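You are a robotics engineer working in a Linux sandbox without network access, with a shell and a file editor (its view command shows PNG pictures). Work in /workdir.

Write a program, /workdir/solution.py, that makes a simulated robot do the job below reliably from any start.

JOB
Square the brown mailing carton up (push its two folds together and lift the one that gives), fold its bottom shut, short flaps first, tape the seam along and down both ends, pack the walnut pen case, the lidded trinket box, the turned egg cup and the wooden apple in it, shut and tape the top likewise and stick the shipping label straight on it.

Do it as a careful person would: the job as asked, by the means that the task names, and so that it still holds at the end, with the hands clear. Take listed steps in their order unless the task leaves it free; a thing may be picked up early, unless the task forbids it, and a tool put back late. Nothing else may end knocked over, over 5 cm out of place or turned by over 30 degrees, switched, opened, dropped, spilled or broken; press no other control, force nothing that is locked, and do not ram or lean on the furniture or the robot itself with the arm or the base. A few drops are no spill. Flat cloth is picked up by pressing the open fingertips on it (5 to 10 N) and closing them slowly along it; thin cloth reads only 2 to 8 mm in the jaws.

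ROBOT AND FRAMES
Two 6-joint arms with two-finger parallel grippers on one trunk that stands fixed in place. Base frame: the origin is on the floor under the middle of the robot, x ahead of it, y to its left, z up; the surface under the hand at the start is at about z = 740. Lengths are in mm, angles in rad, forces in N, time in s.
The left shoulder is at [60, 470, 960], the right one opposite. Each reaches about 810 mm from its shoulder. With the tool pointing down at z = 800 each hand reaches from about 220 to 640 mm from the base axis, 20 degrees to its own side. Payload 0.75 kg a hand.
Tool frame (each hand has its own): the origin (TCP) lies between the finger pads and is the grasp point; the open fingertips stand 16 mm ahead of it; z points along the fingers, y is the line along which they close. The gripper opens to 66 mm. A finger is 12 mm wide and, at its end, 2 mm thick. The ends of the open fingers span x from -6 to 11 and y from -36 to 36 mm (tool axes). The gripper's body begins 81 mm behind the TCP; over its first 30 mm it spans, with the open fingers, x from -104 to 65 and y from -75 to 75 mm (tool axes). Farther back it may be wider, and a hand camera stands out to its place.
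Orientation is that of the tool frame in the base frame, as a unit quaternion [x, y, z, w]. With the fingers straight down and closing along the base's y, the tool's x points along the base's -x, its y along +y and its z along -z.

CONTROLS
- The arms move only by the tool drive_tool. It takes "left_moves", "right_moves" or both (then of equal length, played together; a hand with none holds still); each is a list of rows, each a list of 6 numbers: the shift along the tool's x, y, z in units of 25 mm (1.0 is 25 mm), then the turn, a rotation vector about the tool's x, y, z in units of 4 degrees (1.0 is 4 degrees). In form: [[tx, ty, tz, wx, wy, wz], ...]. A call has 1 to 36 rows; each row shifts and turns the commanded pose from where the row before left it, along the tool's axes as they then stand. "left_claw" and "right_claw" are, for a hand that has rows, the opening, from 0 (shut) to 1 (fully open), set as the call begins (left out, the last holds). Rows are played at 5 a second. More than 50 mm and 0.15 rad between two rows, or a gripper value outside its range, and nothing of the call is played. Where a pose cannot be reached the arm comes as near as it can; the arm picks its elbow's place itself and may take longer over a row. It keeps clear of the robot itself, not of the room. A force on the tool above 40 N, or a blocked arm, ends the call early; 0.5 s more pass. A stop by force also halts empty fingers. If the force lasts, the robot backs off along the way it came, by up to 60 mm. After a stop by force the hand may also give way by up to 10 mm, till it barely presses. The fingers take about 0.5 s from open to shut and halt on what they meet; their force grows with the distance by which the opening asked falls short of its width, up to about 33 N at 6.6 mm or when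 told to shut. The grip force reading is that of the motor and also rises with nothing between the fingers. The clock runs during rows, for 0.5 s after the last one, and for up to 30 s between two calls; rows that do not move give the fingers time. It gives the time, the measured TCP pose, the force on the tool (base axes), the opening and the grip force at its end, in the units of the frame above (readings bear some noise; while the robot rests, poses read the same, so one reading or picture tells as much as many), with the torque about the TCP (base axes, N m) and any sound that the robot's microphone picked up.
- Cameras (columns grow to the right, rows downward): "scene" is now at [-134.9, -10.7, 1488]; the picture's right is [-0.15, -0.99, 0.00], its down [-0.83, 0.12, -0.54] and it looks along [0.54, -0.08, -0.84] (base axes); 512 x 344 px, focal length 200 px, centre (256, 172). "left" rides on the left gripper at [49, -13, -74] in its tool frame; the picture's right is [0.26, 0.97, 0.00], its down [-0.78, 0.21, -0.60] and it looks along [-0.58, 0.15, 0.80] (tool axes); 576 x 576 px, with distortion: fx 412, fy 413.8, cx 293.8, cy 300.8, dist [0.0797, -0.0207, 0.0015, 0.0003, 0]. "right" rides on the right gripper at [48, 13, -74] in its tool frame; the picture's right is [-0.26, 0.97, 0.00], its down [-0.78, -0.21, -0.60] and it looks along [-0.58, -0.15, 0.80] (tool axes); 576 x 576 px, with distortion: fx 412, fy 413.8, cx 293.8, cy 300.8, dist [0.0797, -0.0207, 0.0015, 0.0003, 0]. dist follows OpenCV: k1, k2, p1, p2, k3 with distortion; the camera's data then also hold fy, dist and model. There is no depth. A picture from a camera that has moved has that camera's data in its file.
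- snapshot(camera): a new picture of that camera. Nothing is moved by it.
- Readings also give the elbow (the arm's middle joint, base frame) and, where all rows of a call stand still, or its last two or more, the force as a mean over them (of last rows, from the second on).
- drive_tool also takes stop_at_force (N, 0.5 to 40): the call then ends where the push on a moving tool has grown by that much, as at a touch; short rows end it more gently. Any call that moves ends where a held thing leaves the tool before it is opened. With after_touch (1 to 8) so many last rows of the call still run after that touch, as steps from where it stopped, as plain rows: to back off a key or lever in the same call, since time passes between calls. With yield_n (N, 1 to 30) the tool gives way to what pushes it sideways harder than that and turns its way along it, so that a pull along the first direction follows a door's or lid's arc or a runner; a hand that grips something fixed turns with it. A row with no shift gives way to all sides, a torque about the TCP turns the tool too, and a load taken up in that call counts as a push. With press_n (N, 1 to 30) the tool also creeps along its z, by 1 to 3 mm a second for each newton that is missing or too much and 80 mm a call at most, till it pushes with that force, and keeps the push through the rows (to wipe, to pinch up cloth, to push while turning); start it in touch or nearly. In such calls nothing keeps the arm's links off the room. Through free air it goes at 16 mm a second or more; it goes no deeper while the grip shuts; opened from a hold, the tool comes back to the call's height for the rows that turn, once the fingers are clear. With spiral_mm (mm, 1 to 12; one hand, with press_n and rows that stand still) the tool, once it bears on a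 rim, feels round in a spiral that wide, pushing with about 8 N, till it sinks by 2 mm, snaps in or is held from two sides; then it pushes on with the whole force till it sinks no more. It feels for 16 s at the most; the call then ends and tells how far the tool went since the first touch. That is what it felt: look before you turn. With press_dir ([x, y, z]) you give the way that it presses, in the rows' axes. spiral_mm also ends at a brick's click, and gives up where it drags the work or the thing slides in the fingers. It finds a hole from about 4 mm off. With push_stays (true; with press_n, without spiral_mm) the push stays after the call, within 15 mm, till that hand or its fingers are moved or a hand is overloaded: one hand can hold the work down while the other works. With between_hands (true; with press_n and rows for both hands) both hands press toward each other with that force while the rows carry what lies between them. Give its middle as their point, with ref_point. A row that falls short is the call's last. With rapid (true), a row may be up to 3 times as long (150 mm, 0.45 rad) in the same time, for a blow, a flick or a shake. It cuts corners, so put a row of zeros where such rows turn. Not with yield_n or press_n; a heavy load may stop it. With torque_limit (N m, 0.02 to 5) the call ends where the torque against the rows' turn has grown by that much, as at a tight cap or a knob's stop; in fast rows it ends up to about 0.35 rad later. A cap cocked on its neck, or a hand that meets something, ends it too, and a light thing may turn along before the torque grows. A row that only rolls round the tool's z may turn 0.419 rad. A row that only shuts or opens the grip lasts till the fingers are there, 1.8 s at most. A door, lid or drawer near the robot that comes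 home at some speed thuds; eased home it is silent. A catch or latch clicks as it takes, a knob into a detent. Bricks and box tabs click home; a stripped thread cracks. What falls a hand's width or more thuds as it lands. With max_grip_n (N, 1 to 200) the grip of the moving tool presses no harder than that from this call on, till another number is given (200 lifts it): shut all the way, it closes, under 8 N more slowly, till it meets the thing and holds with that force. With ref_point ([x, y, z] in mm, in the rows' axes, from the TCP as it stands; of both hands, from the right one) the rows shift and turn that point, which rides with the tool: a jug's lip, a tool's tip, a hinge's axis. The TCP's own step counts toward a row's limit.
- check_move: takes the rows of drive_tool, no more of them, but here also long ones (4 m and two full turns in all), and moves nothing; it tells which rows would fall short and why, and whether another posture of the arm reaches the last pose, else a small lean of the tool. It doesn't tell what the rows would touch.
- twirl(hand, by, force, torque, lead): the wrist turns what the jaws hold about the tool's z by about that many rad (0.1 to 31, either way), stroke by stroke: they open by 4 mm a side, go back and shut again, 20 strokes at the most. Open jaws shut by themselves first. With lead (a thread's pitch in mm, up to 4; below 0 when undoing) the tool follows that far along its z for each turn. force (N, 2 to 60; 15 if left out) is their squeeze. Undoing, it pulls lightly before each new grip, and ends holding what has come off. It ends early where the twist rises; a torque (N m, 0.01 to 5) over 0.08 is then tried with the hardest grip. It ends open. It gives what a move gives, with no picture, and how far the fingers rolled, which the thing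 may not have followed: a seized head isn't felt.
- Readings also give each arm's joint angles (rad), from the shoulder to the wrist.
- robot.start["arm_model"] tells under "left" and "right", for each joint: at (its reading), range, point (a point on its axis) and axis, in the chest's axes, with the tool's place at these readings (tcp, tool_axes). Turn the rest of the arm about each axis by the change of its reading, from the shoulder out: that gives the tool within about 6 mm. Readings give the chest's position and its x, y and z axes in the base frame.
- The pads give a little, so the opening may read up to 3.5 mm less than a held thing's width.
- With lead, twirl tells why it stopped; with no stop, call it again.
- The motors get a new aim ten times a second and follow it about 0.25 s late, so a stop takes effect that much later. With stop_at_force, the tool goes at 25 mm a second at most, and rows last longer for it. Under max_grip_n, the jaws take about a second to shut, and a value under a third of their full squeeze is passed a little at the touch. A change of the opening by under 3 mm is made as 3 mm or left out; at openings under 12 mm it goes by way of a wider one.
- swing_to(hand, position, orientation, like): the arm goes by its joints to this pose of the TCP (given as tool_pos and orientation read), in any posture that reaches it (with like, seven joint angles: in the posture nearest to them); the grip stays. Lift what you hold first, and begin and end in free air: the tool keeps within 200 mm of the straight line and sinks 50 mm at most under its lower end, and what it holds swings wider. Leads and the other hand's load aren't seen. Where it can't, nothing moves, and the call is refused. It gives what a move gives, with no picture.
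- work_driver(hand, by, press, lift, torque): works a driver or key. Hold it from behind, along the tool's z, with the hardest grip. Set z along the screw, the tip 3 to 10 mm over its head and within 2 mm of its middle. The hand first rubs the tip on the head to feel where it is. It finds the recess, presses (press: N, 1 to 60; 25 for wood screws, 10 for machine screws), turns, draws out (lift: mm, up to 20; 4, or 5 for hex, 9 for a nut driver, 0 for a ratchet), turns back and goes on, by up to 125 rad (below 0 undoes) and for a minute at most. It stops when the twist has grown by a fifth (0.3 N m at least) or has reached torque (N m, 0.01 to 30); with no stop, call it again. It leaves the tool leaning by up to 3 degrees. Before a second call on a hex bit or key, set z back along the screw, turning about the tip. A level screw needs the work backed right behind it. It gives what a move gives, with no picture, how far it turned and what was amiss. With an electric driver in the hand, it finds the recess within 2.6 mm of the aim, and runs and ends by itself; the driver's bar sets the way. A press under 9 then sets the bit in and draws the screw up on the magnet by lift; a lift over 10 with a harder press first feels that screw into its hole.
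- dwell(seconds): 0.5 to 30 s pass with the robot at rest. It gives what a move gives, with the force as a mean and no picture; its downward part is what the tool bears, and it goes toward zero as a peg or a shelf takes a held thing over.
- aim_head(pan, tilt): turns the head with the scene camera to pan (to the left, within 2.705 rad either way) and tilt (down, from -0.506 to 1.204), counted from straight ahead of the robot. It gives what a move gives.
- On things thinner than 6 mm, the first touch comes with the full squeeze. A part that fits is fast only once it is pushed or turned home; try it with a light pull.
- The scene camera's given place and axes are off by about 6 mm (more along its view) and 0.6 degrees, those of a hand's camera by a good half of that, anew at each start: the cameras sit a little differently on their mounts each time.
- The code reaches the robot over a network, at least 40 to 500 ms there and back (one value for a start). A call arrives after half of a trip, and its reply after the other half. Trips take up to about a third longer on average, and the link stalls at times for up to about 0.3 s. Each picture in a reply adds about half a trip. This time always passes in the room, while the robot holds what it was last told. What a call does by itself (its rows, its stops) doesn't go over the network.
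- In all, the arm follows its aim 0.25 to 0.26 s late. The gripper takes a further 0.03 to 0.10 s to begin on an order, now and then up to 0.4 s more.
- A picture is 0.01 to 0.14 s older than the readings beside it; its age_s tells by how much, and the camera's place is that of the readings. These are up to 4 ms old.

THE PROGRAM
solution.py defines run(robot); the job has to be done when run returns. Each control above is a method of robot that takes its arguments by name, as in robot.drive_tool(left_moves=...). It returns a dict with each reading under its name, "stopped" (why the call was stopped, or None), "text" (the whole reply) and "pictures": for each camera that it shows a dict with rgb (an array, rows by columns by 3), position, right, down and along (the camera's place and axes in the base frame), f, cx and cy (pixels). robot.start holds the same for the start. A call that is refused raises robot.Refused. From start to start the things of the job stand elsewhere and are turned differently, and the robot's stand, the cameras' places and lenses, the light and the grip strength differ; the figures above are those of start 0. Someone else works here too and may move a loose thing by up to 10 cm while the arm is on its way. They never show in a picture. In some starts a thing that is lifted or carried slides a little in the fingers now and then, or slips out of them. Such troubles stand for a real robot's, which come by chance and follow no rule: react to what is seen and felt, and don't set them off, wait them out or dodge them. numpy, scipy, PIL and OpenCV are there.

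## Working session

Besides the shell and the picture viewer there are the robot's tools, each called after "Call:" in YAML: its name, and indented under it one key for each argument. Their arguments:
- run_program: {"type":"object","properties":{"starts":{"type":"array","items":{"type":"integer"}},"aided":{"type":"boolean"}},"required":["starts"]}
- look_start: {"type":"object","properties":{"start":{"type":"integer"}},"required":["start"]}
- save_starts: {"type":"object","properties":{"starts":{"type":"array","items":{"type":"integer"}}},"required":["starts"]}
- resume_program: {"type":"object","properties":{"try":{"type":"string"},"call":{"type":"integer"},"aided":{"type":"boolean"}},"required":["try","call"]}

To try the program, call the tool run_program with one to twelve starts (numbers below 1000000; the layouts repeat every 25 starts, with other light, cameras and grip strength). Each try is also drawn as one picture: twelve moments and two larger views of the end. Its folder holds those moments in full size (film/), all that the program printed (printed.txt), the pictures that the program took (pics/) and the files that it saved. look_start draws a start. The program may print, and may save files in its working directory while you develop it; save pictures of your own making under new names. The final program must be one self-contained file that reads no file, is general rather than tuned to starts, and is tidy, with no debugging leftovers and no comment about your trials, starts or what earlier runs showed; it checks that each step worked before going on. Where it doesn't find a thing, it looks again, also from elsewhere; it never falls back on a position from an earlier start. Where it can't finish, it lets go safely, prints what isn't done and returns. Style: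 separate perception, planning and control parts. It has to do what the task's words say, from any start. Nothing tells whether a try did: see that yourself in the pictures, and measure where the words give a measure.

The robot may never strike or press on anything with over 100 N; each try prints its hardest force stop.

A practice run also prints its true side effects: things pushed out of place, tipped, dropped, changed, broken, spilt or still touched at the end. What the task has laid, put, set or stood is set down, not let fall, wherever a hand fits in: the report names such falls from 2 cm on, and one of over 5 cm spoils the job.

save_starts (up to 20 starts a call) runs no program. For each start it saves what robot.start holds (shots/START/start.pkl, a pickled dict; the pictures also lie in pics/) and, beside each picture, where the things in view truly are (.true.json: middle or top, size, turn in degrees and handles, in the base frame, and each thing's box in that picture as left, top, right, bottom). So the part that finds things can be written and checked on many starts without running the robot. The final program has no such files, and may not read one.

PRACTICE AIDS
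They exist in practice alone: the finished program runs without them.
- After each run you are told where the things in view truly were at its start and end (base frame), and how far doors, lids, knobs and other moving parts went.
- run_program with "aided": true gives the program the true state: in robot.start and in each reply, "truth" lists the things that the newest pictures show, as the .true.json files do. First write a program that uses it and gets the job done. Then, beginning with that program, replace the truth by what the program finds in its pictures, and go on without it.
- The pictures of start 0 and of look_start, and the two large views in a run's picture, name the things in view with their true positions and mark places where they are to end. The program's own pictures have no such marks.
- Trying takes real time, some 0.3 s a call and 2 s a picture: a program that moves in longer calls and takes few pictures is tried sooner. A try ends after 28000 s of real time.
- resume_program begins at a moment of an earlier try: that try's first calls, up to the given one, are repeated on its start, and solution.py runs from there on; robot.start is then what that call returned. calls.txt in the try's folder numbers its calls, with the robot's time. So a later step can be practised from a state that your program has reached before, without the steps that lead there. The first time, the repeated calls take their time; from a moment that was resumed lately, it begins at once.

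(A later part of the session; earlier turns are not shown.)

```bash
cd /workdir
cp -r src tmp/src_085; cat src/10_geometry.py src/25_things.py src/30_camera.py
```

```text
"""Sets up a flat mailing carton, packs it, tapes it and labels it with two light arms.

Parts, in this order: geometry, arm model, perception, planning, control, the job.
Lengths are in mm and angles in rad unless a name says degrees.
"""
import itertools

import cv2
import numpy as np
from scipy.spatial.distance import cdist
from scipy.spatial.transform import Rotation

# ======================================================================================
# Geometry
# ======================================================================================

X, Y, Z = np.eye(3)
TABLE = 740.0
DEG = np.pi / 180


class Failed(Exception):
    """A step could not be done, or its check did not pass."""


def unit(v):
    v = np.asarray(v, float)
    return v / np.linalg.norm(v)


def rx(a):
    c, s = np.cos(a), np.sin(a)
    return np.array([[1, 0, 0], [0, c, -s], [0, s, c]])


def ry(a):
    c, s = np.cos(a), np.sin(a)
    return np.array([[c, 0, s], [0, 1, 0], [-s, 0, c]])


def rz(a):
    c, s = np.cos(a), np.sin(a)
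    return np.array([[c, -s, 0], [s, c, 0], [0, 0, 1]])


def turn(vector):
    return cv2.Rodrigues(np.asarray(vector, float))[0]


def turn_vector(matrix):
    return Rotation.from_matrix(matrix).as_rotvec()


def wrap(angle, period=2 * np.pi):
    return (angle + period / 2) % period - period / 2


def axes(z, x):
    """The rotation whose z axis is z and whose x axis is as near to x as can be."""
    z = unit(z)
    x = unit(x - z * np.dot(x, z))
    return np.column_stack([x, np.cross(z, x), z])


class Pose:
    """A place p and a rotation R. pose @ other chains poses, pose(points) maps points."""

    def __init__(self, p=(0, 0, 0), R=np.eye(3)):
        self.p = np.array(p, float)
        self.R = np.array(R, float)

    def __matmul__(self, other):
        return Pose(self.p + self.R @ other.p, self.R @ other.R)

    def __call__(self, points):
        return np.asarray(points, float) @ self.R.T + self.p

    def inverse(self):
        return Pose(-self.R.T @ self.p, self.R.T)

    def shifted(self, shift):
        return Pose(self.p + shift, self.R)

    def backed(self, distance):
        """The pose drawn back along its own z axis."""
        return self.shifted(-distance * self.R[:, 2])

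    def turned(self, vector, about):
        R = turn(vector)
        return Pose(about + R @ (self.p - about), R @ self.R)

    def toward(self, other, share):
        return Pose(self.p + (other.p - self.p) * share,
                    self.R @ turn(turn_vector(self.R.T @ other.R) * share))

    def apart(self, other):
        """Distance and angle to another pose."""
        cosine = (np.sum(self.R * other.R) - 1) / 2
        return np.linalg.norm(other.p - self.p), np.arccos(np.clip(cosine, -1, 1))

    @property
    def yaw(self):
        return np.arctan2(self.R[1, 0], self.R[0, 0])


def on_table(x, y, yaw=0.0):
    return Pose([x, y, TABLE], rz(yaw))


CORNER_SIGNS = np.array(list(itertools.product((-1.0, 1.0), repeat=3)))
BOX_EDGES = [(i, j) for i in range(8) for j in range(i + 1, 8) if i ^ j in (1, 2, 4)]


def box_corners(pose, size):
    return pose(CORNER_SIGNS * np.asarray(size) / 2)


# ======================================================================================
# Models of the things
# ======================================================================================

LONG, SHORT, HEIGHT, FLAP, CARD = 210.0, 140.0, 101.0, 71.0, 3.4
SQUARE = np.pi / 2


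class Block:
    """A box-shaped solid: its middle's pose, its size and the radius of its upright edges."""

    def __init__(self, pose, size, rounding=0.0):
        self.pose, self.size, self.rounding = pose, np.array(size, float), rounding

    @property
    def corners(self):
        return box_corners(self.pose, self.size)

    @property
    def skin(self):
        """Points all round its sides."""
        half = self.size / 2
        angles = np.linspace(0, 2 * np.pi, 13)[:-1]
        core = np.array([[x, y] for x in np.linspace(-1, 1, 7) for y in np.linspace(-1, 1, 7)
                         if max(abs(x), abs(y)) == 1]) * (half[:2] - self.rounding)
        ring = self.rounding * np.column_stack([np.cos(angles), np.sin(angles)])
        rim = np.unique(np.round((core[:, None] + ring).reshape(-1, 2)), axis=0)
        return self.pose([[x, y, z] for x, y in rim for z in (-half[2], 0, half[2])])

    def placed(self, pose):
        return Block(pose @ self.pose, self.size, self.rounding)


def block(low, high, rounding=0.0):
    low, high = np.array(low, float), np.array(high, float)
    return Block(Pose((low + high) / 2), high - low, rounding)


class Carton:
    """The carton. Its frame lies in the tube's middle, x along the long walls and z toward the
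    end that is worked on. Walls 0 to 3 face -y, +x, +y and -x. lean is the short walls' angle
    to x; flaps holds the inward angles of the four flaps at the +z end, then at the other."""

    def __init__(self, pose, lean=SQUARE, flaps=None):
        self.pose, self.lean = pose, lean
        self.flaps = np.zeros((2, 4)) if flaps is None else np.array(flaps, float)

    def placed(self, pose):
        return Carton(pose, self.lean, self.flaps)

    def wall(self, k):
        """The middle of a wall's inner face: x along the wall, y into the carton."""
        middle = (X * LONG / 2 if k % 2 else -rz(self.lean)[:, 0] * SHORT / 2) * (1 if k < 2 else -1)
        return self.pose @ Pose(middle, rz((self.lean if k % 2 else 0) + np.pi * (k // 2)))

    def hinge(self, k, end=0):
        """The middle of a flap's crease: x along it, y into the carton, z out of the tube."""
        return (self.wall(k) @ Pose(R=ry(np.pi * end))
                @ Pose([0, -CARD / 2, HEIGHT / 2 - 3.6 * (k % 2)]))

    def flap(self, k, end=0, angle=None):
        """As hinge, but with z along the flap."""
        return self.hinge(k, end) @ Pose(R=rx(-(self.flaps[end, k] if angle is None else angle)))

    def blocks(self, without=()):
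        """The walls and flaps, without the given flaps of the end that is worked on."""
        parts = []
        for k, width in enumerate((LONG, SHORT) * 2):
            tall = HEIGHT / 2 - 3.6 * (k % 2)
            wall = block([-width / 2 - 1, -CARD, -tall], [width / 2 + 1, 0, tall])
            sheet = block([2.5 - width / 2, -CARD / 2, 0], [width / 2 - 2.5, CARD / 2, FLAP + 0.3])
            parts.append(wall.placed(self.wall(k)))
            parts += [sheet.placed(self.flap(k, end)) for end in (0, 1) if end or k not in without]
        return parts

    def boxes(self, without=()):
        return np.array([part.corners for part in self.blocks(without)])

    def covers(self, point):
        """Whether a point lies within the carton's outline, as seen from above."""
        outline = cv2.convexHull(np.float32(self.boxes().reshape(-1, 3)[:, :2]))
        return cv2.pointPolygonTest(outline, tuple(point[:2]), False) >= 0

    def resting(self):
        """The carton moved up or down onto the table."""
        low = self.boxes(without=range(4))[..., 2].min()
        return self.placed(self.pose.shifted(Z * (TABLE - low)))

    def folded(self, degrees):
        """The carton with the flaps of the end that is worked on at these angles."""
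        return Carton(self.pose, self.lean, [np.ones(4) * degrees * DEG, self.flaps[1]])

    @property
    def stands(self):
        return self.pose.R[2, 2] > 0.5

    @property
    def place(self):
        """Where a lying carton lies, as lying_carton takes it."""
        return on_table(*self.wall(0).p[:2], self.pose.yaw)

    def reversed(self):
        """The same carton, with x toward its other end."""
        return Carton(self.pose @ Pose(R=rz(np.pi)), self.lean, self.flaps[:, [2, 3, 0, 1]])

    def over(self):
        """The same carton, with the other end as the one that is worked on."""
        return Carton(self.pose @ Pose(R=rx(np.pi)), np.pi - self.lean, self.flaps[::-1, [2, 1, 0, 3]])


def lying_carton(place, lean):
    """The carton on its front wall, with the bottom as the end that is worked on. place lies
    under that wall's middle, with x from the left fold to the right one and y to the top."""
    middle = [np.cos(lean) * SHORT / 2, 0, np.sin(lean) * SHORT / 2 + CARD]
    return Carton(place @ Pose(middle, rx(np.pi / 2)), lean)


FLAT_LEAN = 2 * DEG
FLAT_BOXES = lying_carton(Pose(), FLAT_LEAN).boxes()
FLAT_MIDDLE = np.array([SHORT / 2, 0, 5])
LID, FLOOR, END = HEIGHT / 2 + CARD / 2, 1.5 * CARD - HEIGHT / 2, LONG / 2 + CARD    # of the shut carton


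def lathe(profile, x=0.0, y=0.0):
    """Points on a round solid, from (radius, height) pairs."""
    angles = np.arange(36) * np.pi / 18
    return np.array([[x + r * np.cos(a), y + r * np.sin(a), z] for r, z in profile for a in angles])


class Thing:
    """A loose thing, in a frame that lies on the table under its middle: the blocks that it
    fills, and what it looks like as {colour: convex solids}. symmetry is the least turn that
    leaves it the same (0 if round). It is gripped along its y, where it is width wide, at
    height hold and depth behind the fingertips."""

    def __init__(self, blocks, looks, symmetry=0.0, width=0.0, hold=0.0, depth=0.0):
        self.blocks, self.looks, self.symmetry = blocks, looks, symmetry
        self.width, self.hold, self.depth = width, hold, depth
        self.skin = np.concatenate([part.skin for part in blocks])

    def blocks_at(self, pose):
        return [part.placed(pose) for part in self.blocks]


def round_item(width, height, colour, profiles, hold, depth):
    return Thing([block([-width / 2, -width / 2, 0], [width / 2, width / 2, height], width / 2)],
                 {colour: [lathe(profile) for profile in profiles]}, 0.0, width, hold, depth)


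def blocks_of(things, without=()):
    """The blocks of things ({name: pose})."""
    return [part for name, pose in things.items() if name not in without for part in THINGS[name].blocks_at(pose)]


PEN_CASE = block([-72, -20, 0], [72, 20, 26])
LABEL, FEEDER_TOP = block([-50, -30, -0.2], [50, 30, 0]), 75.0
HANDLE = block([-153, -27, 15], [-24, -6, 43])
ROLLER, ROLLER_RADIUS = np.array([141.5, -50.7, 29.0]), 12.0
ROLL, ROLL_RADIUS = np.array([36, 9.5, 29.0]), 54.0
GUN_CENTRE, GUN_WEIGHT = np.array([25, 0, 29.0]), 5.0
THINGS = {
    "tape gun": Thing([block([-154, -28, 13], [-20, -5, 45]), block([-19, -46, 0], [91, 64, 56], 54),
                       block([60, -63, 0], [154, -20, 56])],
                      {"red": [HANDLE.corners, lathe([(37, 53)], 36, 9.5)],
                       "tape": [lathe([(54, 5), (54, 53)], 36, 9.5)]}, 2 * np.pi, 21),
    "label": Thing([block([-27, -61, 0], [94, 61, FEEDER_TOP]), LABEL.placed(Pose(Z * FEEDER_TOP))],
                   {"white": [LABEL.corners + Z * FEEDER_TOP]}, 2 * np.pi),
    "peeled label": Thing([block([-50, -32, -24], [54, 32, 10])], {"white": [LABEL.corners]}, 2 * np.pi),
    "trinket box": round_item(52, 43, "purple", [[(25, 0), (26, 27), (23, 34), (4, 43)]], 22, 9),
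    "apple": round_item(54, 41, "orange", [[(13, 0), (23, 7), (27, 19), (24, 31), (15, 38)]], 19, 8),
    "pen case": Thing([PEN_CASE], {"walnut": [PEN_CASE.corners]}, np.pi, 40, 19, 8),
    "egg cup": round_item(44, 42, "pale", [[(19, 0), (19, 4), (8, 14)], [(8, 12), (18, 24), (22, 42)]], 39, 13)}
ITEMS = ("pen case", "trinket box", "egg cup", "apple")
LAID_OUT = ("tape gun", "label", "trinket box", "apple", "pen case", "egg cup")
GUN = THINGS["tape gun"]

TABLE_TOP = block([-400, -1500, 600], [1500, 1500, TABLE])
STAND = [block([-400, -800, 770], [198, 800, 838]),      # what the robot keeps out of: its platform and shoulders
         *[block([60 - r, y - r, 826], [60 + r, y + r, top], 85) for y in (-470, 470) for r, top in ((115, 920), (85, 1000))]]
UNSEEN = block([0, -900, TABLE], [900, 900, 850])        # what things may fill till they are found


def backdrop(front):
    """The room behind x = front, where the board with the instructions leans."""
    return block([0, -900, 0], [400, 900, 330]).placed(Pose([front, 0, TABLE], ry(20 * DEG)))
# ======================================================================================
# Perception: cameras and outlines
# ======================================================================================


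class View:
    """A picture with the pose of its camera (x right, y down, z along the view). gains balance
    the camera's colours; hidden marks the pixels that aren't to be trusted."""

    def __init__(self, picture, hand=None, motor=None, gains=1.0):
        self.rgb = np.asarray(picture["rgb"])
        self.hand, self.motor = hand, motor
        u, _, v = np.linalg.svd(np.column_stack([picture[k] for k in ("right", "down", "along")]))
        self.pose = Pose(picture["position"], u @ v)
        self.focal = np.array([picture["f"], picture.get("fy", picture["f"])], float)
        self.centre = np.array([picture["cx"], picture["cy"]]) - 0.5
        self.dist = np.array(picture.get("dist", np.zeros(5)), float)
        self.size = np.array(self.rgb.shape[1::-1])
        self.hidden = np.zeros(self.rgb.shape[:2], np.uint8)
        self.balance(gains)

    def balance(self, gains):
        self.smooth = cv2.GaussianBlur((self.rgb * gains).astype(np.float32), (0, 0), 0.7)
        red, green, blue = cv2.split(self.smooth)
        total = red + green + blue + 20
        self.warmth, self.greenness = (red - blue) / total, (green - (red + blue) / 2) / total
        self.brightness = total / 395

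    def likeness(self, colour):
        """An image that is positive where the picture has that colour. Wood "on card" is told from that by its hue."""
        warm, green, bright = self.warmth, self.greenness, self.brightness
        if colour.endswith(" on card"):
            hue = green - 0.075 * warm if colour.startswith("pale") else -green - 0.03 * warm
            return np.minimum(self.likeness(colour.split()[0]), cv2.GaussianBlur(hue, (0, 0), 1.5 if self.hand else 0.5) / 0.007)
        return {"card": lambda: (warm - 0.075) / 0.1,
                "table": lambda: -(warm + 0.02) / 0.04,
                "red": lambda: np.minimum((-green - 0.07) / 0.08, (warm - 0.14) / 0.1),
                "tape": lambda: np.minimum((warm - 0.2) / 0.08, (green + 0.3) / 0.1),
                "purple": lambda: np.minimum((-green - 0.04) / 0.04, (0.2 - warm) / 0.06),
                "orange": lambda: np.minimum((warm - 0.15) / 0.1, (green + 0.08) / 0.04),
                "walnut": lambda: np.minimum((warm - 0.03) / 0.08, (green + 0.05) / 0.03),
                "pale": lambda: np.minimum.reduce([(warm - 0.035) / 0.05, (0.2 - warm) / 0.05,
                                                   (green + 0.02) / 0.03, (bright - 0.6) / 0.2]),
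                "white": lambda: np.minimum((bright - 1.15) / 0.5, (0.1 - warm) / 0.05)}[colour]()

    def hide(self, balls):
        """Marks what balls (x, y, z, radius) cover as hidden."""
        local = (balls[:, :3] - self.pose.p) @ self.pose.R
        distance = np.linalg.norm(local, axis=1)
        ahead = local[:, 2] > 0.35 * distance
        radii = self.focal[0] * balls[ahead, 3] * distance[ahead] / local[ahead, 2] ** 2 + 2
        for pixel, radius in zip(self.project(balls[ahead, :3]), radii):
            cv2.circle(self.hidden, tuple(np.round(pixel).astype(int).tolist()), int(radius), 1, -1)

    def hide_fingers(self, tool, gap):
        """Marks the fingers of the hand that carries the camera as hidden."""
        for side in (-1, 1):
            pixels = self.project(tool((FINGER + Y * gap / 2) * [1, side, 1]))
            self.hidden |= filled(self.hidden.shape, [pixels])

    def project(self, points, pose=None):
        pose = pose or self.pose
        local = (np.asarray(points, float) - pose.p) @ pose.R
        xy = np.clip(local[..., :2] / np.maximum(local[..., 2:], 1.0), -3, 3)
        x, y = xy[..., 0], xy[..., 1]
        k1, k2, p1, p2, _ = self.dist
        r = np.minimum(x * x + y * y, 2.0)
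        gain = 1 + k1 * r + k2 * r * r
        bent = np.stack([x * gain + 2 * p1 * x * y + p2 * (r + 2 * x * x),
                         y * gain + p1 * (r + 2 * y * y) + 2 * p2 * x * y], axis=-1)
        return bent * self.focal + self.centre

    def rays(self, pixels):
        pixels = np.asarray(pixels, float)
        flat = ((pixels - self.centre) / self.focal).reshape(-1, 1, 2)
        xy = cv2.undistortPoints(flat, np.eye(3), self.dist).reshape(pixels.shape)
        return np.concatenate([xy, np.ones_like(xy[..., :1])], axis=-1) @ self.pose.R.T

    def at_height(self, pixels, z):
        rays = self.rays(pixels)
        return self.pose.p + rays * ((z - self.pose.p[2]) / rays[..., 2:])

    def holds(self, pixels, margin=0):
        return np.all((pixels >= margin) & (pixels <= self.size - 1 - margin), axis=-1)

    def sample(self, image, pixels):
        pixels = np.asarray(pixels, np.float32)
        grid = pixels.reshape(-1, 1, 2) if pixels.ndim == 2 else pixels
        values = cv2.remap(image, grid, None, cv2.INTER_LINEAR, borderMode=cv2.BORDER_REPLICATE)
        return values[:, 0] if pixels.ndim == 2 else values

    def covered(self, solids):
        """The mask of the pixels that convex solids (arrays of points) cover."""
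        ahead = [points[self.ahead(points)] for points in solids]
        return filled(self.hidden.shape, [self.project(points) for points in ahead if len(points)])

    def ahead(self, points):
        """The indices of a solid's points that lie before the camera; of a box, all or none."""
        indices = np.flatnonzero((points - self.pose.p) @ self.pose.R[:, 2] > 20)
        return indices[:len(indices) * (len(indices) >= 8)]

    def from_above(self, image, z, low, high, cell):
        """The image as it lies on the plane at height z, rows along x, and where it is seen."""
        x, y = np.meshgrid(np.arange(low[0], high[0], cell), np.arange(low[1], high[1], cell),
                           indexing="ij")
        points = np.stack([x, y, np.full_like(x, z)], axis=-1)
        pixels = self.project(points)
        seen = self.holds(pixels) & ((points - self.pose.p) @ self.pose.R[:, 2] > 20)
        return self.sample(image, pixels), seen & (self.sample(self.hidden, pixels) == 0)


def filled(shape, point_sets):
    """A mask with the convex hull of each set of pixels filled."""
    mask = np.zeros(shape, np.uint8)
    for pixels in point_sets:
        cv2.fillConvexPoly(mask, cv2.convexHull(np.round(pixels * 8).astype(np.int32)), 1, shift=3)
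    return mask


class Outline:
    """Points on the common outline of convex solids in one view, and where the picture has
    them. Points that are hidden, or that lie in the mask avoid, are left out."""

    def __init__(self, view, solids, avoid=0):
        self.view, corners, rows, middles = view, np.concatenate(solids), [], []
        step, first = 2.5 if view.hand is None else 7.0, 0
        for points in solids:
            ahead = view.ahead(points)
            if len(ahead):
                local = (points[ahead] - view.pose.p) @ view.pose.R
                flat = (local[:, :2] / local[:, 2:] * view.focal).astype(np.float32)
                hull = cv2.convexHull(flat, returnPoints=False).ravel()
                lengths = np.linalg.norm(flat[hull] - flat[np.roll(hull, 1)], axis=1)
                counts = np.minimum(np.diff(np.round(np.r_[0, np.cumsum(lengths)] / step)), 60).astype(int)
                for i, j, count in zip(ahead[hull], ahead[np.roll(hull, 1)], counts):
                    rows += [(first + i, first + j, (n + 0.5) / count) for n in range(count)]
                    middles += [points.mean(axis=0)] * count
            first += len(points)
        self.rows = np.array(rows).reshape(-1, 3)
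        self.pixels = self.normals = np.zeros((0, 2))
        if rows:
            points = self.points(solids)
            self.pixels = view.project(points)
            ahead = points + 0.01 * np.subtract(*corners[self.rows[:, :2].astype(int).T])
            normals = (view.project(ahead) - self.pixels)[:, ::-1] * [1, -1]
            normals *= np.sign(np.sum((self.pixels - view.project(middles)) * normals, axis=1))[:, None]
            self.normals = normals / (np.linalg.norm(normals, axis=1)[:, None] + 1e-9)
            taken = view.covered([thickened(points) for points in solids]) | view.hidden | avoid
            free = view.holds(self.pixels, 4)
            for distance in (1.7, 0.6 * step + 1, step + 1):
                free &= view.sample(taken, np.round(self.pixels + distance * self.normals)) == 0
            self.keep(free)
        self.expected = len(self.rows)

    def keep(self, chosen):
        self.rows, self.pixels = self.rows[chosen], self.pixels[chosen]
        self.normals = self.normals[chosen]

    def points(self, solids):
        corners, share = np.concatenate(solids), self.rows[:, 2:]
        first, second = self.rows[:, :2].astype(int).T
        return corners[first] * (1 - share) + corners[second] * share

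    def snap(self, image, reach, inside=0.0, outside=0.0):
        """Moves each point to the image's step within reach; drops those that have none."""
        if len(self.rows):
            self.pixels, found = find_steps(self.view, image, self.pixels, self.normals, reach,
                                            inside, outside)
            self.keep(found)
        return self

    def misses(self, solids, camera=None):
        gap = self.view.project(self.points(solids), camera) - self.pixels
        return np.sum(gap * self.normals, axis=1)


def thickened(points):
    """A box's corners with more points along its edges, which the lens bends."""
    if len(points) != 8:
        return points
    first, second = points[np.array(BOX_EDGES).T]
    return np.concatenate([first + (second - first) * share for share in np.linspace(0, 1, 4)])


def find_steps(view, image, pixels, normals, reach, inside, outside):
    """Along each normal, the steepest fall from above inside to below outside."""
    pace = 0.25 if view.hand is None else 0.5
    steps = np.arange(-reach - 8 * pace, reach + 8.01 * pace, pace)
    values = view.sample(image, pixels[:, None] + steps[None, :, None] * normals[:, None])
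    fall = values[:, 6:-10] - values[:, 10:-6]
    score = np.where((values[:, :-16] > inside) & (values[:, 16:] < outside), fall, 0)
    best, each = score.argmax(axis=1), np.arange(len(pixels))
    found = (score[each, best] > 0.15) & (best > 0) & (best < fall.shape[1] - 1)
    best = np.clip(best, 1, fall.shape[1] - 2)
    before, at, after = (fall[each, best + k] for k in (-1, 0, 1))
    fine = np.clip(0.5 * (before - after) / np.minimum(before - 2 * at + after, -1e-6), -1, 1)
    return pixels + normals * (steps[8:-8][best] + pace * fine)[:, None], found


def robust_fit(misses, start, spread, scale, centre=None, rounds=4):
    """Gauss-Newton fit that discounts misses beyond scale, with a prior of the given spread."""
    x, spread = np.array(start, float), np.asarray(spread, float)
    centre = x.copy() if centre is None else centre
    for _ in range(rounds):
        r = misses(x)
        J = np.column_stack([(misses(x + 1e-3 * step) - r) * 1e3 for step in np.diag(spread)])
        weight = 1 / (1 + (r / scale) ** 2)
        information = J.T @ (J * weight[:, None]) + np.eye(len(x)) * 4
        x -= spread * np.linalg.solve(information, J.T @ (r * weight) + 4 * (x - centre) / spread)
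    return x, 2 * spread * np.sqrt(np.diag(np.linalg.inv(information)))
```

```bash
cd /workdir && cat src/32_calibration.py src/34_finding.py; ls runs/085_start139/pics | head
```

```text
# ======================================================================================
# Perception: the cameras' and the arms' errors, as measured against the flat carton
# ======================================================================================

CARD_COLOUR = np.array([161.0, 127.0, 87.5])


def colour_gains(views, flat):
    """The gains that give the flat carton its known colour in a camera's views."""
    spots = flat([[x, y, 8] for x in range(-80, 221, 20) for y in range(-100, 101, 20)])
    colours = []
    for view in views:
        pixels = view.project(spots)
        pixels = pixels[view.holds(pixels) & (view.sample(view.hidden, pixels) == 0)]
        if len(pixels):
            colours.append(view.sample(view.rgb.astype(np.float32), pixels))
    return CARD_COLOUR / np.median(np.concatenate(colours), axis=0)


def head_error(view, flat):
    """The head camera's true pose, relative to the one that it is said to have."""
    said, boxes, x = view.pose, flat(FLAT_BOXES), np.zeros(6)

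    def error(x):
        return Pose(x[:3], turn(x[3:]))

    for reach in (7, 4, 2, 2):
        outline = Outline(view, boxes).snap(view.likeness("card"), reach)
        x, _ = robust_fit(lambda x: outline.misses(boxes, said @ error(x)), x,
                          [5, 5, 6] + [0.6 * DEG] * 3, reach / 4, np.zeros(6))
        view.pose = said @ error(x)
    return error(x)


def lock_on(view, boxes):
    """The boxes' outline in a view whose camera may be off by some degrees, or None."""
    guess = view.pose
    x, spread = np.zeros(6), np.array([15.0] * 3 + [0.06] * 3)

    def camera(x):
        return Pose(guess.p + x[:3], turn(x[3:]) @ guess.R)

    for reach in (70, 50, 30, 15, 8, 4, 3):
        outline = Outline(view, boxes).snap(view.likeness("card"), reach, -0.15, -1.1)
        if len(outline.rows) < 40:
            break
        x, _ = robust_fit(lambda x: outline.misses(boxes, camera(x)), x, spread, reach / 4,
                          np.zeros(6))
        view.pose = camera(x)
    view.pose = guess
    if len(outline.rows) < 60 or np.median(np.abs(outline.misses(boxes, camera(x)))) > 0.7:
        return None
    return outline


ERROR_SPREAD = np.r_[np.array([1.0, 0.5, 0.5, 3.0, 1.0, 4.0]) * DEG, [4.0] * 3, [0.3 * DEG] * 3]


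class Fingertips:
    """The outline of a hand's open fingertips in its own camera, which tells how that is mounted."""

    EDGES = (([-0.8, 33, 16], [8.4, 33, 16]), ([8.4, 33, 16], [15.9, 33, -4]),
             ([-0.8, 32.6, 16], [-7.8, 34.4, -4]))

    def __init__(self, views):
        self.view, self.hand = views[0], views[0].hand
        ends = np.array([np.array(edge) * [1, side, 1] for side in (-1, 1) for edge in self.EDGES])
        shares = np.linspace(0.15, 0.85, 9)[None, :, None]
        self.points = (ends[:, :1] * (1 - shares) + ends[:, 1:] * shares).reshape(-1, 3)
        ahead = self.points + 0.01 * np.repeat(ends[:, 1] - ends[:, 0], 9, axis=0)
        inner = self.points * [0, 1.1, 1] + [4, 0, -8]
        brightest = np.max([view.smooth.max(axis=2) for view in views], axis=0)
        probe = Arm(self.hand)
        core = self.view.project([[4, -40, -6], [4, 40, -6]], probe.mount)
        level = np.median(self.view.sample(brightest, core))
        dark = np.clip(1 - (brightest - level) / (0.45 * level + 10), -1, 1).astype(np.float32)

        def misses(mount_errors):
            probe.errors[6:] = mount_errors
            return self.misses(probe)

        for reach in (28, 16, 8, 4, 3):
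            pixels = self.view.project(self.points, probe.mount)
            along = self.view.project(ahead, probe.mount) - pixels
            normals = along[:, ::-1] * [1, -1] / np.linalg.norm(along, axis=1)[:, None]
            outward = pixels - self.view.project(inner, probe.mount)
            self.normals = normals * np.sign(np.sum(outward * normals, axis=1))[:, None]
            self.pixels, self.found = find_steps(self.view, dark, pixels, self.normals, reach, 0.3, -0.2)
            misses(robust_fit(misses, probe.errors[6:], ERROR_SPREAD[6:], reach / 4, np.zeros(6))[0])

    def misses(self, arm):
        gap = self.view.project(self.points, arm.mount) - self.pixels
        return np.sum(gap * self.normals, axis=1) * self.found


def calibrate(arms, outlines, fingertips, carton):
    """Fits both arms' errors and the flat carton's pose to outlines from the hand cameras.
    Returns that pose and each outline's median miss in pixels."""

    def each(x):
        arms["left"].errors, arms["right"].errors = x[:12], x[12:24]
        boxes = on_table(*x[24:])(FLAT_BOXES)
        return ([o.misses(boxes, camera_pose(arms[o.view.hand], o.view.motor)) for o in outlines]
                + [tips.misses(arms[tips.hand]) for tips in fingertips])

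    x = np.r_[arms["left"].errors, arms["right"].errors, carton.p[:2], carton.yaw]
    centre, spread = np.r_[np.zeros(24), x[24:]], np.r_[ERROR_SPREAD, ERROR_SPREAD, 30, 30, 0.1]
    for scale in (30, 4, 1):
        x, _ = robust_fit(lambda x: np.concatenate(each(x)), x, spread, scale, centre, rounds=2)
    return on_table(*x[24:]), [np.median(np.abs(miss)) for miss in each(x)]


def camera_pose(arm, motor):
    return arm.tool(motor + arm.offsets) @ arm.mount


# ======================================================================================
# Perception: finding things
# ======================================================================================

WORK_AREA = np.array([[120.0, -850.0], [760.0, 520.0]])


def placed_looks(looks, pose):
    return {colour: [pose(points) for points in solids] for colour, solids in looks.items()}


def mean_under(image, mask):
    """The image's mean under the mask, for each place of that."""
    return cv2.matchTemplate(image, np.float32(mask / max(mask.sum(), 1)), cv2.TM_CCORR)


def search(view, looks, guess, yaws, area, avoid, least_seen=0.6):
    """Yields, best first, the poses at which looks match the picture, and how well (up to 1). They
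    differ from guess by a shift within area and a turn about the vertical by one of yaws. What
    is hidden doesn't count against a pose, as long as the share least_seen is in view."""
    points = guess(np.concatenate(sum(looks.values(), [])))
    z, extent = points[:, 2].mean(), np.linalg.norm(points - guess.p, axis=1).max()
    cell = np.clip(extent / 30, 2.0, 5.0)
    half = int((1.5 * extent + 20) / cell)
    low, high = np.array(area[0]) - half * cell, np.array(area[1]) + half * cell
    blocked, seen = view.from_above(avoid, z, low, high, cell)
    seen = np.float32(seen & (blocked == 0))
    layers = {colour: seen * view.from_above(np.clip(2 * view.likeness(colour), -1, 1), z, low, high, cell)[0]
              for colour in looks}
    rim, matches = np.ones((2 * int(9 / cell) + 1,) * 2, np.uint8), []
    for yaw in yaws:
        match = 0
        for colour, solids in placed_looks(looks, Pose(guess.p, rz(yaw) @ guess.R)).items():
            rays = [points - view.pose.p for points in solids]
            shadows = [view.pose.p + ray * (z - view.pose.p[2]) / np.minimum(ray[:, 2:], -1) for ray in rays]
            inside = filled((2 * half + 1,) * 2, [(s - guess.p)[:, 1::-1] / cell + half for s in shadows])
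            around = cv2.dilate(inside, rim, iterations=2) - cv2.dilate(inside, np.ones((3, 3)))
            within, without = (mean_under(layers[colour], mask)
                               / np.maximum(mean_under(seen, mask), least_seen) ** 0.7 for mask in (inside, around))
            match += np.minimum((within - without) / 2, np.minimum(within, -without) + 0.25) / len(looks)
        matches.append(match)
    best, turns = np.max(matches, axis=0), np.argmax(matches, axis=0)
    while best.max() > -1:
        peak = np.unravel_index(best.argmax(), best.shape)
        yield Pose([*(area[0] + cell * np.array(peak)), guess.p[2]], rz(yaws[turns[peak]]) @ guess.R), best[peak]
        cv2.circle(best, (int(peak[1]), int(peak[0])), int(extent / cell), -1.0, -1)


def fit_outlines(views, model, start, spread, slack, others=()):
    """Fits the numbers x, of which model(x) gives looks, to the views. slack (mm) is how far
    the first guess may be off; others are solids whose neighbourhood is left out. Returns x,
    its uncertainty, and the share of the expected outline that was found in place."""
    start, avoid = np.r_[start, 0.0], [view.covered(others) for view in views]
    images, x = [{colour: view.likeness(colour) for colour in model(start[:-1])} for view in views], start
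    for reach in (slack, slack / 2, slack / 4, 0):
        looks, outlines = model(x[:-1]), []
        middle = np.concatenate(sum(looks.values(), [])).mean(axis=0)
        for view, image, mask in zip(views, images, avoid):
            pixels = reach * view.focal[0] / np.linalg.norm(middle - view.pose.p) + (4 if view.hand else 2)
            noise = max(pixels / 4, 1.5 if view.hand else 0.5)
            outlines += [(Outline(view, solids, mask).snap(image[colour], pixels), colour, noise)
                         for colour, solids in looks.items()]

        def misses(x):    # the last number is how much the head's blur shrinks an outline
            looks = model(x[:-1])
            return np.concatenate([(o.misses(looks[colour]) - x[-1] * (o.view.hand is None)) / noise
                                   for o, colour, noise in outlines])

        x, error = robust_fit(misses, x, [*spread, 1.0], 1.0, start, rounds=3)
    expected = sum(outline.expected for outline, _, _ in outlines)
    return x[:-1], error[:-1], np.sum(np.abs(misses(x)) < 2) / max(expected, 8)


def near(pose, distance):
    return pose.p[:2] + [[-distance], [distance]]


def find_on_table(view, looks, symmetry, guess=None, others=(), facing=0.0):
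    """The pose of something that stands on the table, or None. It is sought near guess, if
    that is given, else all over the table, turned by at most a right angle from facing."""

    def fitted(pose):
        x, error, found = fit_outlines([view], lambda x: placed_looks(looks, on_table(*x)), [*pose.p[:2], pose.yaw],
                                       [15, 15, 0.15 if symmetry else 1e-6], 8, others)
        return (on_table(*x), found) if found > 0.3 and max(error[:2]) < 5 else (pose, 0.0)

    step, avoid, finds = 6 * DEG * bool(symmetry), view.covered(others), [(0.0, None)]
    if guess is None:
        guess, area, steps, least_seen = on_table(450, -150, facing), WORK_AREA, np.arange(-15, 15), 0.8
    else:
        unmoved, found = fitted(guess)
        if found > 0.6:
            return unmoved
        area, steps, least_seen = near(guess, 130), np.arange(-8, 9), 0.4
    for rough, match in itertools.islice(search(view, looks, guess, np.unique(steps * step), area, avoid, least_seen), 6):
        if match > 0.2:
            pose, match = next(search(view, looks, rough, np.unique(np.arange(-2, 3) * step / 2), near(rough, 20),
                                      avoid, least_seen), (rough, 0))
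            pose, found = fitted(pose)
            finds.append((match + found / 2, pose))
    merit, pose = max(finds, key=lambda find: find[0])
    return pose if merit > (1.05 if area is WORK_AREA else 0.8) else None


def find_on_card(view, thing, guess, others):
    """The pose of a thing that has fallen onto the flat carton or into the open one, or None."""
    looks = {f"{colour} on card": solids for colour, solids in placed_looks(thing.looks, Pose(3 * CARD * Z)).items()}
    pose = find_on_table(view, looks, thing.symmetry, guess and on_table(*guess.p[:2], guess.yaw), others)
    return pose and pose.shifted(3 * CARD * Z)


def is_gone(view, looks):
    """Whether the view shows little of a thing's first colour where its looks should be."""
    colour, solids = next(iter(looks.items()))
    inside = cv2.erode(view.covered(solids), np.ones((9, 9))) > view.hidden
    return inside.sum() > 300 and np.mean(view.likeness(colour)[inside] > 0) < 0.3


def fit_held(views, looks, tool, held, others=()):
    """The pose on the tool of a thing that may have slid or turned between the fingers, or None."""

    def changed(x):
        return (held @ Pose([x[0], 0, x[1]])).turned(x[2] * Y, FINGERTIP * Z)

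    fits = []
    for slides, turns in (([0], range(-32, 33, 8)), (range(-20, 111, 20), range(-104, 57, 8))):
        fits += [fit_outlines(views, lambda x: placed_looks(looks, tool @ changed(x)), [slid, sunk, turned * DEG],
                              [10, 12, 0.25], 6, others) for slid in slides for sunk in (0, -12) for turned in turns]
        x, error, found = max(fits, key=lambda fit: fit[2])
        if found > 0.6:
            break
    return changed(x) if found > 0.34 and max(error[:2]) < 3 else None


def fit_carton(views, carton, others=(), loose=(), slack=16.0):
    """The carton as the views show it, near the given one, or None. Of its flaps, the loose
    ones may stand at other angles, and so may its walls as long as neither end is shut."""

    def changed(x):
        flaps = carton.flaps.copy()
        flaps[0, list(loose)] = x[4:]
        return Carton(Pose([*x[:2], carton.pose.p[2]], rz(x[2]) @ carton.pose.R), x[3], flaps).resting()

    start = np.r_[carton.pose.p[:2], 0, carton.lean, carton.flaps[0, list(loose)]]
    shears = carton.lean > 2 * FLAT_LEAN and carton.flaps[:, 0].max() < 80 * DEG
    spread = [slack, slack, 0.15, 0.008 * slack if shears else 1e-6] + [0.3] * len(loose)

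    def fit(start):
        return fit_outlines(views, lambda x: {"card": list(changed(x).boxes())}, start, spread, slack, others)

    best = fit(start)
    for k in range(4, len(start)):
        other = max((fit(np.r_[best[0][:k], angle * DEG, best[0][k + 1:]]) for angle in range(88, -89, -22)),
                    key=lambda each: each[2])
        best = other if other[2] > best[2] + 0.025 else best
    x, error, found = best
    return changed(x) if found > 0.55 and max(error[:2]) < 4 else None


def find_carton(view, shapes, others=()):
    """The carton, shaped and resting like one of the given ones but up to a hand's length from it."""
    best, top = None, 0.4
    for carton in shapes:
        pose, match = next(search(view, {"card": list(carton.placed(Pose()).boxes())}, carton.pose,
                                  np.arange(-8, 9) * 5 * DEG, near(carton.pose, 150), view.covered(others)), (None, 0))
        if match > top:
            best, top = carton.placed(pose), match
    return best


def find_table(view):
    """The corners (x, y) of the blue table top."""
    low, cell = np.array([100.0, -1000.0]), 8.0
    layer, seen = view.from_above(view.likeness("table"), TABLE, low, [900, 700], cell)
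    blue = cv2.morphologyEx(((layer > 0) & seen).astype(np.uint8), cv2.MORPH_OPEN, np.ones((3, 3)))
    count, labels, stats, _ = cv2.connectedComponentsWithStats(blue)
    large = [k for k in range(1, count) if stats[k, cv2.CC_STAT_AREA] > 0.15 * stats[1:, cv2.CC_STAT_AREA].max()]
    if not large:
        raise Failed("the table isn't to be seen")
    return cv2.boxPoints(cv2.minAreaRect((low + cell * np.argwhere(np.isin(labels, large))).astype(np.float32)))


def taped_share(view, carton, points):
    """The share of those points on the carton's seam that the view shows to be more orange or
    more shiny than the card on both sides. Points that it doesn't show are taken on trust."""
    pixels = view.project(carton.pose(np.array(points)[:, None] + np.outer([-9, 9, -46, 46], Y)))
    seen = np.all(view.holds(pixels) & (view.sample(view.hidden, pixels) == 0), axis=1)
    warmth, brightness = (view.sample(image, pixels) for image in (view.warmth, view.brightness))
    shine = np.maximum(brightness[:, :2] / brightness[:, 2:].mean(axis=1, keepdims=True) - 1, 0)
    return np.mean(((warmth[:, :2] + 0.3 * shine).min(axis=1) > warmth[:, 2:].mean(axis=1) + 0.025) | ~seen)
000_left.json
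000_left.png
000_right.json
000_right.png
000_scene.json
000_scene.png
004_scene.json
004_scene.png
006_scene.json
006_scene.png
```

```bash
cd /workdir && cat src/60_cell.py src/70_job.py
```

```text
# ======================================================================================
# The job: keeping track of the scene and getting about in it
# ======================================================================================


class Cell:
    """The robot, and what it knows of the table and the things on it."""

    def __init__(self, robot):
        self.body = Body(robot)
        self.eyes = Eyes(self.body)
        self.left, self.right = self.body.left, self.body.right
        self.fixtures, self.table, self.rear = STAND + [UNSEEN], None, np.inf
        self.gun_home = self.gun_place = None    # where the tape gun lay at first, and where it is kept
        self.things, self.packed = {}, {}        # poses on the table, and in the carton's frame
        self.fallen = set()                      # the items that have slipped out of the fingers
        self.carton = self.label = None          # label: its pose once it is on the carton

    def planner(self, without=()):
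        return Planner(self.left.arm, self.right.arm, self.fixtures + blocks_of(self.things, without))

    def carton_blocks(self, carton=None):
        """The carton's blocks, and those of what is in it."""
        carton = carton or self.carton
        if carton is None:
            return []
        return carton.blocks() + [part.placed(carton.pose) for part in blocks_of(self.packed)]

    # ---- getting about

    def other(self, hand):
        return self.left if hand is self.right else self.right

    def go(self, hand, q, gap=None):
        """Takes a hand to joint angles q, clear of everything, and opens it to gap."""
        room = Room([TABLE_TOP] + self.fixtures + blocks_of(self.things) + self.carton_blocks(),
                    self.other(hand).balls(self.other(hand).carried))
        balls = hand_balls(hand.gap if gap is None else gap, hand.carried)
        self.body.travel(hand, plan_route(hand.arm, balls, hand.q, q, room, hand.held), gap=gap)

    def begin(self, way):
        """Takes a hand to the start of its way, and returns that hand."""
        hand = self.body.hands[way.arm.name]
        self.go(hand, way.start, None if hand.held else way.gap)
        self.body.settle(hand, within=3)
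        return hand

    def alone(self, way):
        """As begin, with the other hand out of the way."""
        self.park(self.other(self.body.hands[way.arm.name]))
        return self.begin(way)

    def free_hands(self):
        return [hand for hand in (self.left, self.right) if not hand.held and not hand.push.any()]

    def parked(self):
        return [hand for hand in (self.left, self.right) if np.abs(hand.q - PARKED[hand.name]).max() < 0.2]

    def park(self, *hands):
        """Takes the given hands, or both, out of the way, unless they hold or press something."""
        for hand in hands or (self.left, self.right):
            if hand in self.free_hands() and hand not in self.parked():
                self.go(hand, PARKED[hand.name])
                if hand.gap < 45:
                    self.body.claw(FULL_GAP, hand)

    # ---- seeing

    def calibrate(self):
        """Finds the flat carton and measures the cameras and the arms against it."""
        body, eyes, arms = self.body, self.eyes, {name: hand.arm for name, hand in self.body.hands.items()}
        body.follow({hand: joint_path(hand.arm, [hand.q, PARKED[name]]) for name, hand in body.hands.items()},
                    dict.fromkeys(body.hands.values(), FULL_GAP))
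        for pan, tilt in ((-0.25, 0.9), (-0.6, 0.9), (0.2, 0.9)):
            body.aim_head(pan, tilt)
            flat = find_on_table(eyes.view(), {"card": list(FLAT_BOXES)}, np.pi, facing=-SQUARE)
            if flat:
                break
        else:
            raise Failed("the flat carton isn't to be seen")
        outlines, fingertips = [], []
        for name, hand in body.hands.items():
            views, hand.arm.errors = [], np.zeros(12)
            for q in in_turn(hand.q, calibration_postures(hand.arm, flat(FLAT_MIDDLE))):
                self.go(hand, q)
                views.append(eyes.view(hand))
            self.park(hand)
            eyes.gains[name] = colour_gains(views, flat)
            for view in views:
                view.balance(eyes.gains[name])
            outlines += filter(None, [lock_on(view, flat(FLAT_BOXES)) for view in views])
            fingertips.append(Fingertips(views))
        if min(sum(outline.view.hand == name for outline in outlines) for name in HANDS) < 4:
            raise Failed("the hands' cameras don't show the flat carton well")
        flat, misses = calibrate(arms, outlines, fingertips, flat)
        if max(misses[:len(outlines)]) > 2.5:
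            raise Failed("the pictures of the flat carton don't agree")
        body.aim_head(-0.25, 0.9)
        eyes.head_error = Pose()
        head = eyes.view()
        eyes.gains["scene"] = colour_gains([head], flat)
        head.balance(eyes.gains["scene"])
        eyes.head_error = head_error(head, flat)
        self.carton, self.table = lying_carton(flat, FLAT_LEAN), find_table(head)

    def solids(self, without=()):
        """What may hide a thing or be taken for it: the carton and the other things."""
        carton = [] if self.carton is None or "carton" in without else list(self.carton.boxes())
        held = {hand.held[0]: hand.pose @ hand.held[1] for hand in (self.left, self.right) if hand.held}
        return carton + [points for name, pose in {**self.things, **held}.items() if name not in without
                         for solids in placed_looks(THINGS[name].looks, pose).values() for points in solids]

    def sight(self, name, view, anywhere=False):
        """Notes where the view shows a thing, near its known place or anywhere. False if nowhere."""
        thing, guess = THINGS[name], None if anywhere else self.things[name]
        pose = find_on_table(view, thing.looks, thing.symmetry, guess and on_table(*guess.p[:2], guess.yaw), self.solids([name]))
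        if not pose and name in self.fallen:
            pose = find_on_card(view, thing, guess, self.solids([name, "carton"]))
            pose = pose if pose and self.carton.covers(pose.p) else None
        if pose is None or name in ITEMS and pose.p[0] > self.rear:    # that would be a drawing on the board
            return False
        self.things[name] = pose
        return True

    def look_at(self, hands, target, distance, directions):
        """A view of target from the camera of one of the hands, or None if none gets there."""
        way = self.planner().viewing([hand.arm for hand in hands], target, distance, directions, self.carton_blocks())
        busy = [hand for hand in (self.left, self.right) if hand not in self.free_hands()]
        if way and all(ball_gap(way.balls[0], hand.balls(hand.carried)) > 25 for hand in busy):
            return self.eyes.view(self.alone(way))
        return None

    def seek(self, names):
        """Finds things with the head's camera, and failing that with those of the hands."""
        head = self.eyes.view()
        missing = [name for name in list(names) if not (name in self.things and self.sight(name, head))]
        if missing:
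            self.park()
            head = self.eyes.view()
            missing = [name for name in missing if not self.sight(name, head, True)]
        known = [self.things[name].p + step for name in missing if name in self.things
                 for step in 90 * np.array([0 * X, Y, -Y, -X, X])]
        for spot in known + [on_table(x, y).p for x in (600, 440, 300) for y in (100, -80, -260, -440, -620)]:
            if missing and cv2.pointPolygonTest(self.table, tuple(spot[:2]), True) > -60:
                directions = [Z + 0.3 * unit((spot - self.carton.pose.p) * [1, 1, 0]), Z, Z - 0.4 * X, Z - X]
                view = self.look_at(self.free_hands(), spot, 380, directions)
                missing = [name for name in missing if not (view and self.sight(name, view, True))]
        if missing:
            raise Failed(f"the {missing[0]} isn't to be seen")

    def approach(self, name, plan):
        """Takes a hand to the start of the first of the ways that plan() gives for a thing, and
        plans anew by what its camera shows there, or on the way. Returns the hand and the ways, or None."""
        sure = False
        for attempt in range(6):
            ways = plan()
            if not ways:
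                return None
            first, before = ways[0], self.things[name]
            if not sure and (attempt % 2 or not faces(first, before(THINGS[name].skin))):
                directions = [Z + k * unit(first.arm.shoulder - before.p) for k in (0.5, 1, 2, 4)]
                first = self.planner().viewing([first.arm], before.p, 270, directions, self.carton_blocks()) or first
            hand = self.alone(first)
            if sure:
                return hand, ways
            seen = self.sight(name, self.eyes.view(hand))
            sure = seen and self.things[name].apart(before)[0] < 18
            if not seen or not (sure or attempt):
                self.park(hand)
                self.seek([name])
        raise Failed(f"the {name} isn't where it seems to be")

    def close_in(self, hand, name, pose, near):
        """Brings a hand's fingers round a thing. From near before it, it looks whether that is still there,
        and follows it if it is a little off."""
        before = self.things[name]
        self.body.move({hand: pose.backed(near)})
        self.body.settle(hand)
        view = self.eyes.view(hand)
        if (np.any(np.array(self.things[name].apart(before)) > [14, 7 * DEG]) if self.sight(name, view)
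                else is_gone(view, placed_looks(THINGS[name].looks, before))):
            raise Failed(f"the {name} has been moved")
        shift = (self.things[name].p - before.p) * [1, 1, 0]
        if np.linalg.norm(shift) > 6:
            pose = pose.shifted(shift)
            self.body.move({hand: pose.backed(near)}, 60)
        self.body.arrive(hand, pose, 45)

    def has_slid(self, hand, by):
        """Whether what a hand holds is seen to have shifted by that much anywhere; that is noted."""
        name, before = hand.held
        views = [self.eyes.view(each) for each in (None, self.other(hand))]
        now = fit_held(views, THINGS[name].looks, hand.pose, before, self.solids([name])) or before
        slid = np.abs(now(THINGS[name].skin) - before(THINGS[name].skin)).max() > by
        if slid:
            hand.held = name, now
        return slid

    def track(self, *hands, flaps=(), slack=16.0, shapes=()):
        """Notes where the head, the parked hands and the given ones see the carton, and the angles of the given
        flaps. It is looked for within slack of where it should be, then farther off and in other shapes."""
        views = [self.eyes.view(hand) for hand in (None, *hands, *self.parked())]
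        others = self.solids(["carton"])
        carton = fit_carton(views, self.carton, others, flaps, slack)
        if carton is None:
            guess = find_carton(views[0], [self.carton, *shapes], others)
            carton = guess and fit_carton(views, guess, others, flaps, slack)
        if carton is None:
            raise Failed("the carton isn't as it should be")
        self.carton = carton
        return carton


# ======================================================================================
# The job: its steps
# ======================================================================================


class Job:
    def __init__(self, robot):
        self.cell, self.whole_strips = Cell(robot), {"bottom": 0, "top": 0}

    def steps(self):
        cell = self.cell
        return [("look round", self.look_round),
                ("make room", self.make_room),
                ("square the carton up", self.square_up),
                ("stand it bottom up", lambda: stand_up(cell)),
                ("fold the bottom shut", lambda: fold_flaps(cell)),
                ("tape the bottom", lambda: self.tape("bottom")),
                ("tip the carton over", lambda: tip_over(cell)),
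                ("stand it upright", lambda: stand_up(cell)),
                ("spread the flaps", lambda: spread_flaps(cell)),
                *[(f"pack the {name}", lambda name=name: pack(cell, name)) for name in ITEMS],
                ("raise the flaps", lambda: raise_flaps(cell)),
                ("fold the top shut", lambda: fold_flaps(cell)),
                ("tape the top", lambda: self.tape("top")),
                ("take the label", lambda: take_label(cell)),
                ("stick it on", lambda: stick_label(cell)),
                ("press it down", lambda: smooth_label(cell))]

    def look_round(self):
        cell = self.cell
        cell.calibrate()
        cell.seek(LAID_OUT)
        cell.rear = max(600.0, *(part.corners[:, 0].max() for part in blocks_of(cell.things))) + 35
        cell.fixtures = STAND + [backdrop(cell.rear)]
        cell.gun_home = cell.gun_place = cell.things["tape gun"]

    def make_room(self):
        """Puts aside what stands in the way, slides the carton to where both hands reach it, and
        gathers the items at the right hand, so that the carton won't stand between them and it."""
        cell, unfetched, stuck = self.cell, list(ITEMS), ["label"]
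        for _ in range(10):
            track_lean(cell)
            cell.seek(LAID_OUT)
            places, room, loose = plan_workplace(cell.left.arm, cell.right.arm, cell.fixtures, cell.table, cell.things,
                                                 cell.carton.place, stuck)
            loose += [name for name in ITEMS if name not in loose + stuck
                      and (intrudes(gun_room(cell), name, cell.things[name]) or cell.carton.covers(cell.things[name].p))]
            left_over = clear(cell, room, loose)
            stuck += left_over
            for place in () if left_over else places:
                slide(cell, place)
            if not places and not loose:
                far = [name for name in unfetched if not cell.planner(ITEMS).packs_from(name, cell.things[name])
                       or (cell.things[name].p[1] > BESIDE and any(spot.p[1] < BESIDE - 10 for _, spot in good_spots(cell, name, room)[:1]))]
                if not far:
                    return
                unfetched.remove(far[0])
                fetch(cell, far[0], lambda: good_spots(cell, far[0], room), ALL_GRIPS)
        raise Failed("the table doesn't come clear")

    def square_up(self):
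        """Opens the flat carton out and folds it so far over that it springs back to square."""
        cell = self.cell
        lean, fold_to = track_lean(cell), 142
        for _ in range(3):
            if lean < 85:
                if lean < 50 and not possible(cell.planner().squaring, cell.carton.place, lean):
                    self.make_room()
                open_out(cell)
                overfold(cell, fold_to)
                lean = track_lean(cell)
                fold_to = min(fold_to + (91 - lean) * (lean > 60), 158)
        if abs(lean - 90) > 10:
            raise Failed("the carton doesn't come square")

    def tape(self, side):
        cell = self.cell
        if not cell.right.push.any():
            cell.seek(["tape gun"])
        hold_shut(cell)
        take_gun(cell)
        self.whole_strips[side] += TapeRun(cell).lay()
        cell.park(cell.left)
        lay_gun(cell, cell.gun_home if side == "top" else cell.gun_place)
        check_tape(cell)
        if not self.whole_strips[side]:
            raise Failed("the tape has torn")

    def recover(self):
        """Lets go of everything and takes the hands out of the way. False if they don't come free."""
        cell = self.cell
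        for hand in (cell.right, cell.left):
            for act in (lambda: release(cell, hand), lambda: cell.park(hand), lambda: cell.body.swing(hand, hand.q)):
                for _ in range(2):
                    if self.attempt("let go", act):
                        break
        return all(hand.held is None or hand.held[0] == "peeled label" for hand in (cell.left, cell.right))

    def give_up(self):
        """Lets go of the label too."""
        for hand in (self.cell.left, self.cell.right):
            if hand.held and hand.held[0] == "peeled label":
                hand.held = None
                self.recover()

    def attempt(self, what, act):
        try:
            act()
            return True
        except Exception as trouble:    # whatever it is, the hands have to be brought to safety
            print(f"Trouble with the step '{what}': {trouble}.")
            return False

    def do(self, what, step):
        """Tries a step up to eight times. False if it can't be done."""
        for _ in range(8):
            if self.attempt(what, step):
                return True
            if not self.recover():
                break
        return False


def run(robot):
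    job = Job(robot)
    steps = job.steps()
    for index, (what, step) in enumerate(steps):
        if not job.do(what, step):
            job.give_up()
            print("Not done: " + ", ".join(what for what, _ in steps[index:]) + ".")
            return
    print("The carton is packed, taped and labelled.")
```

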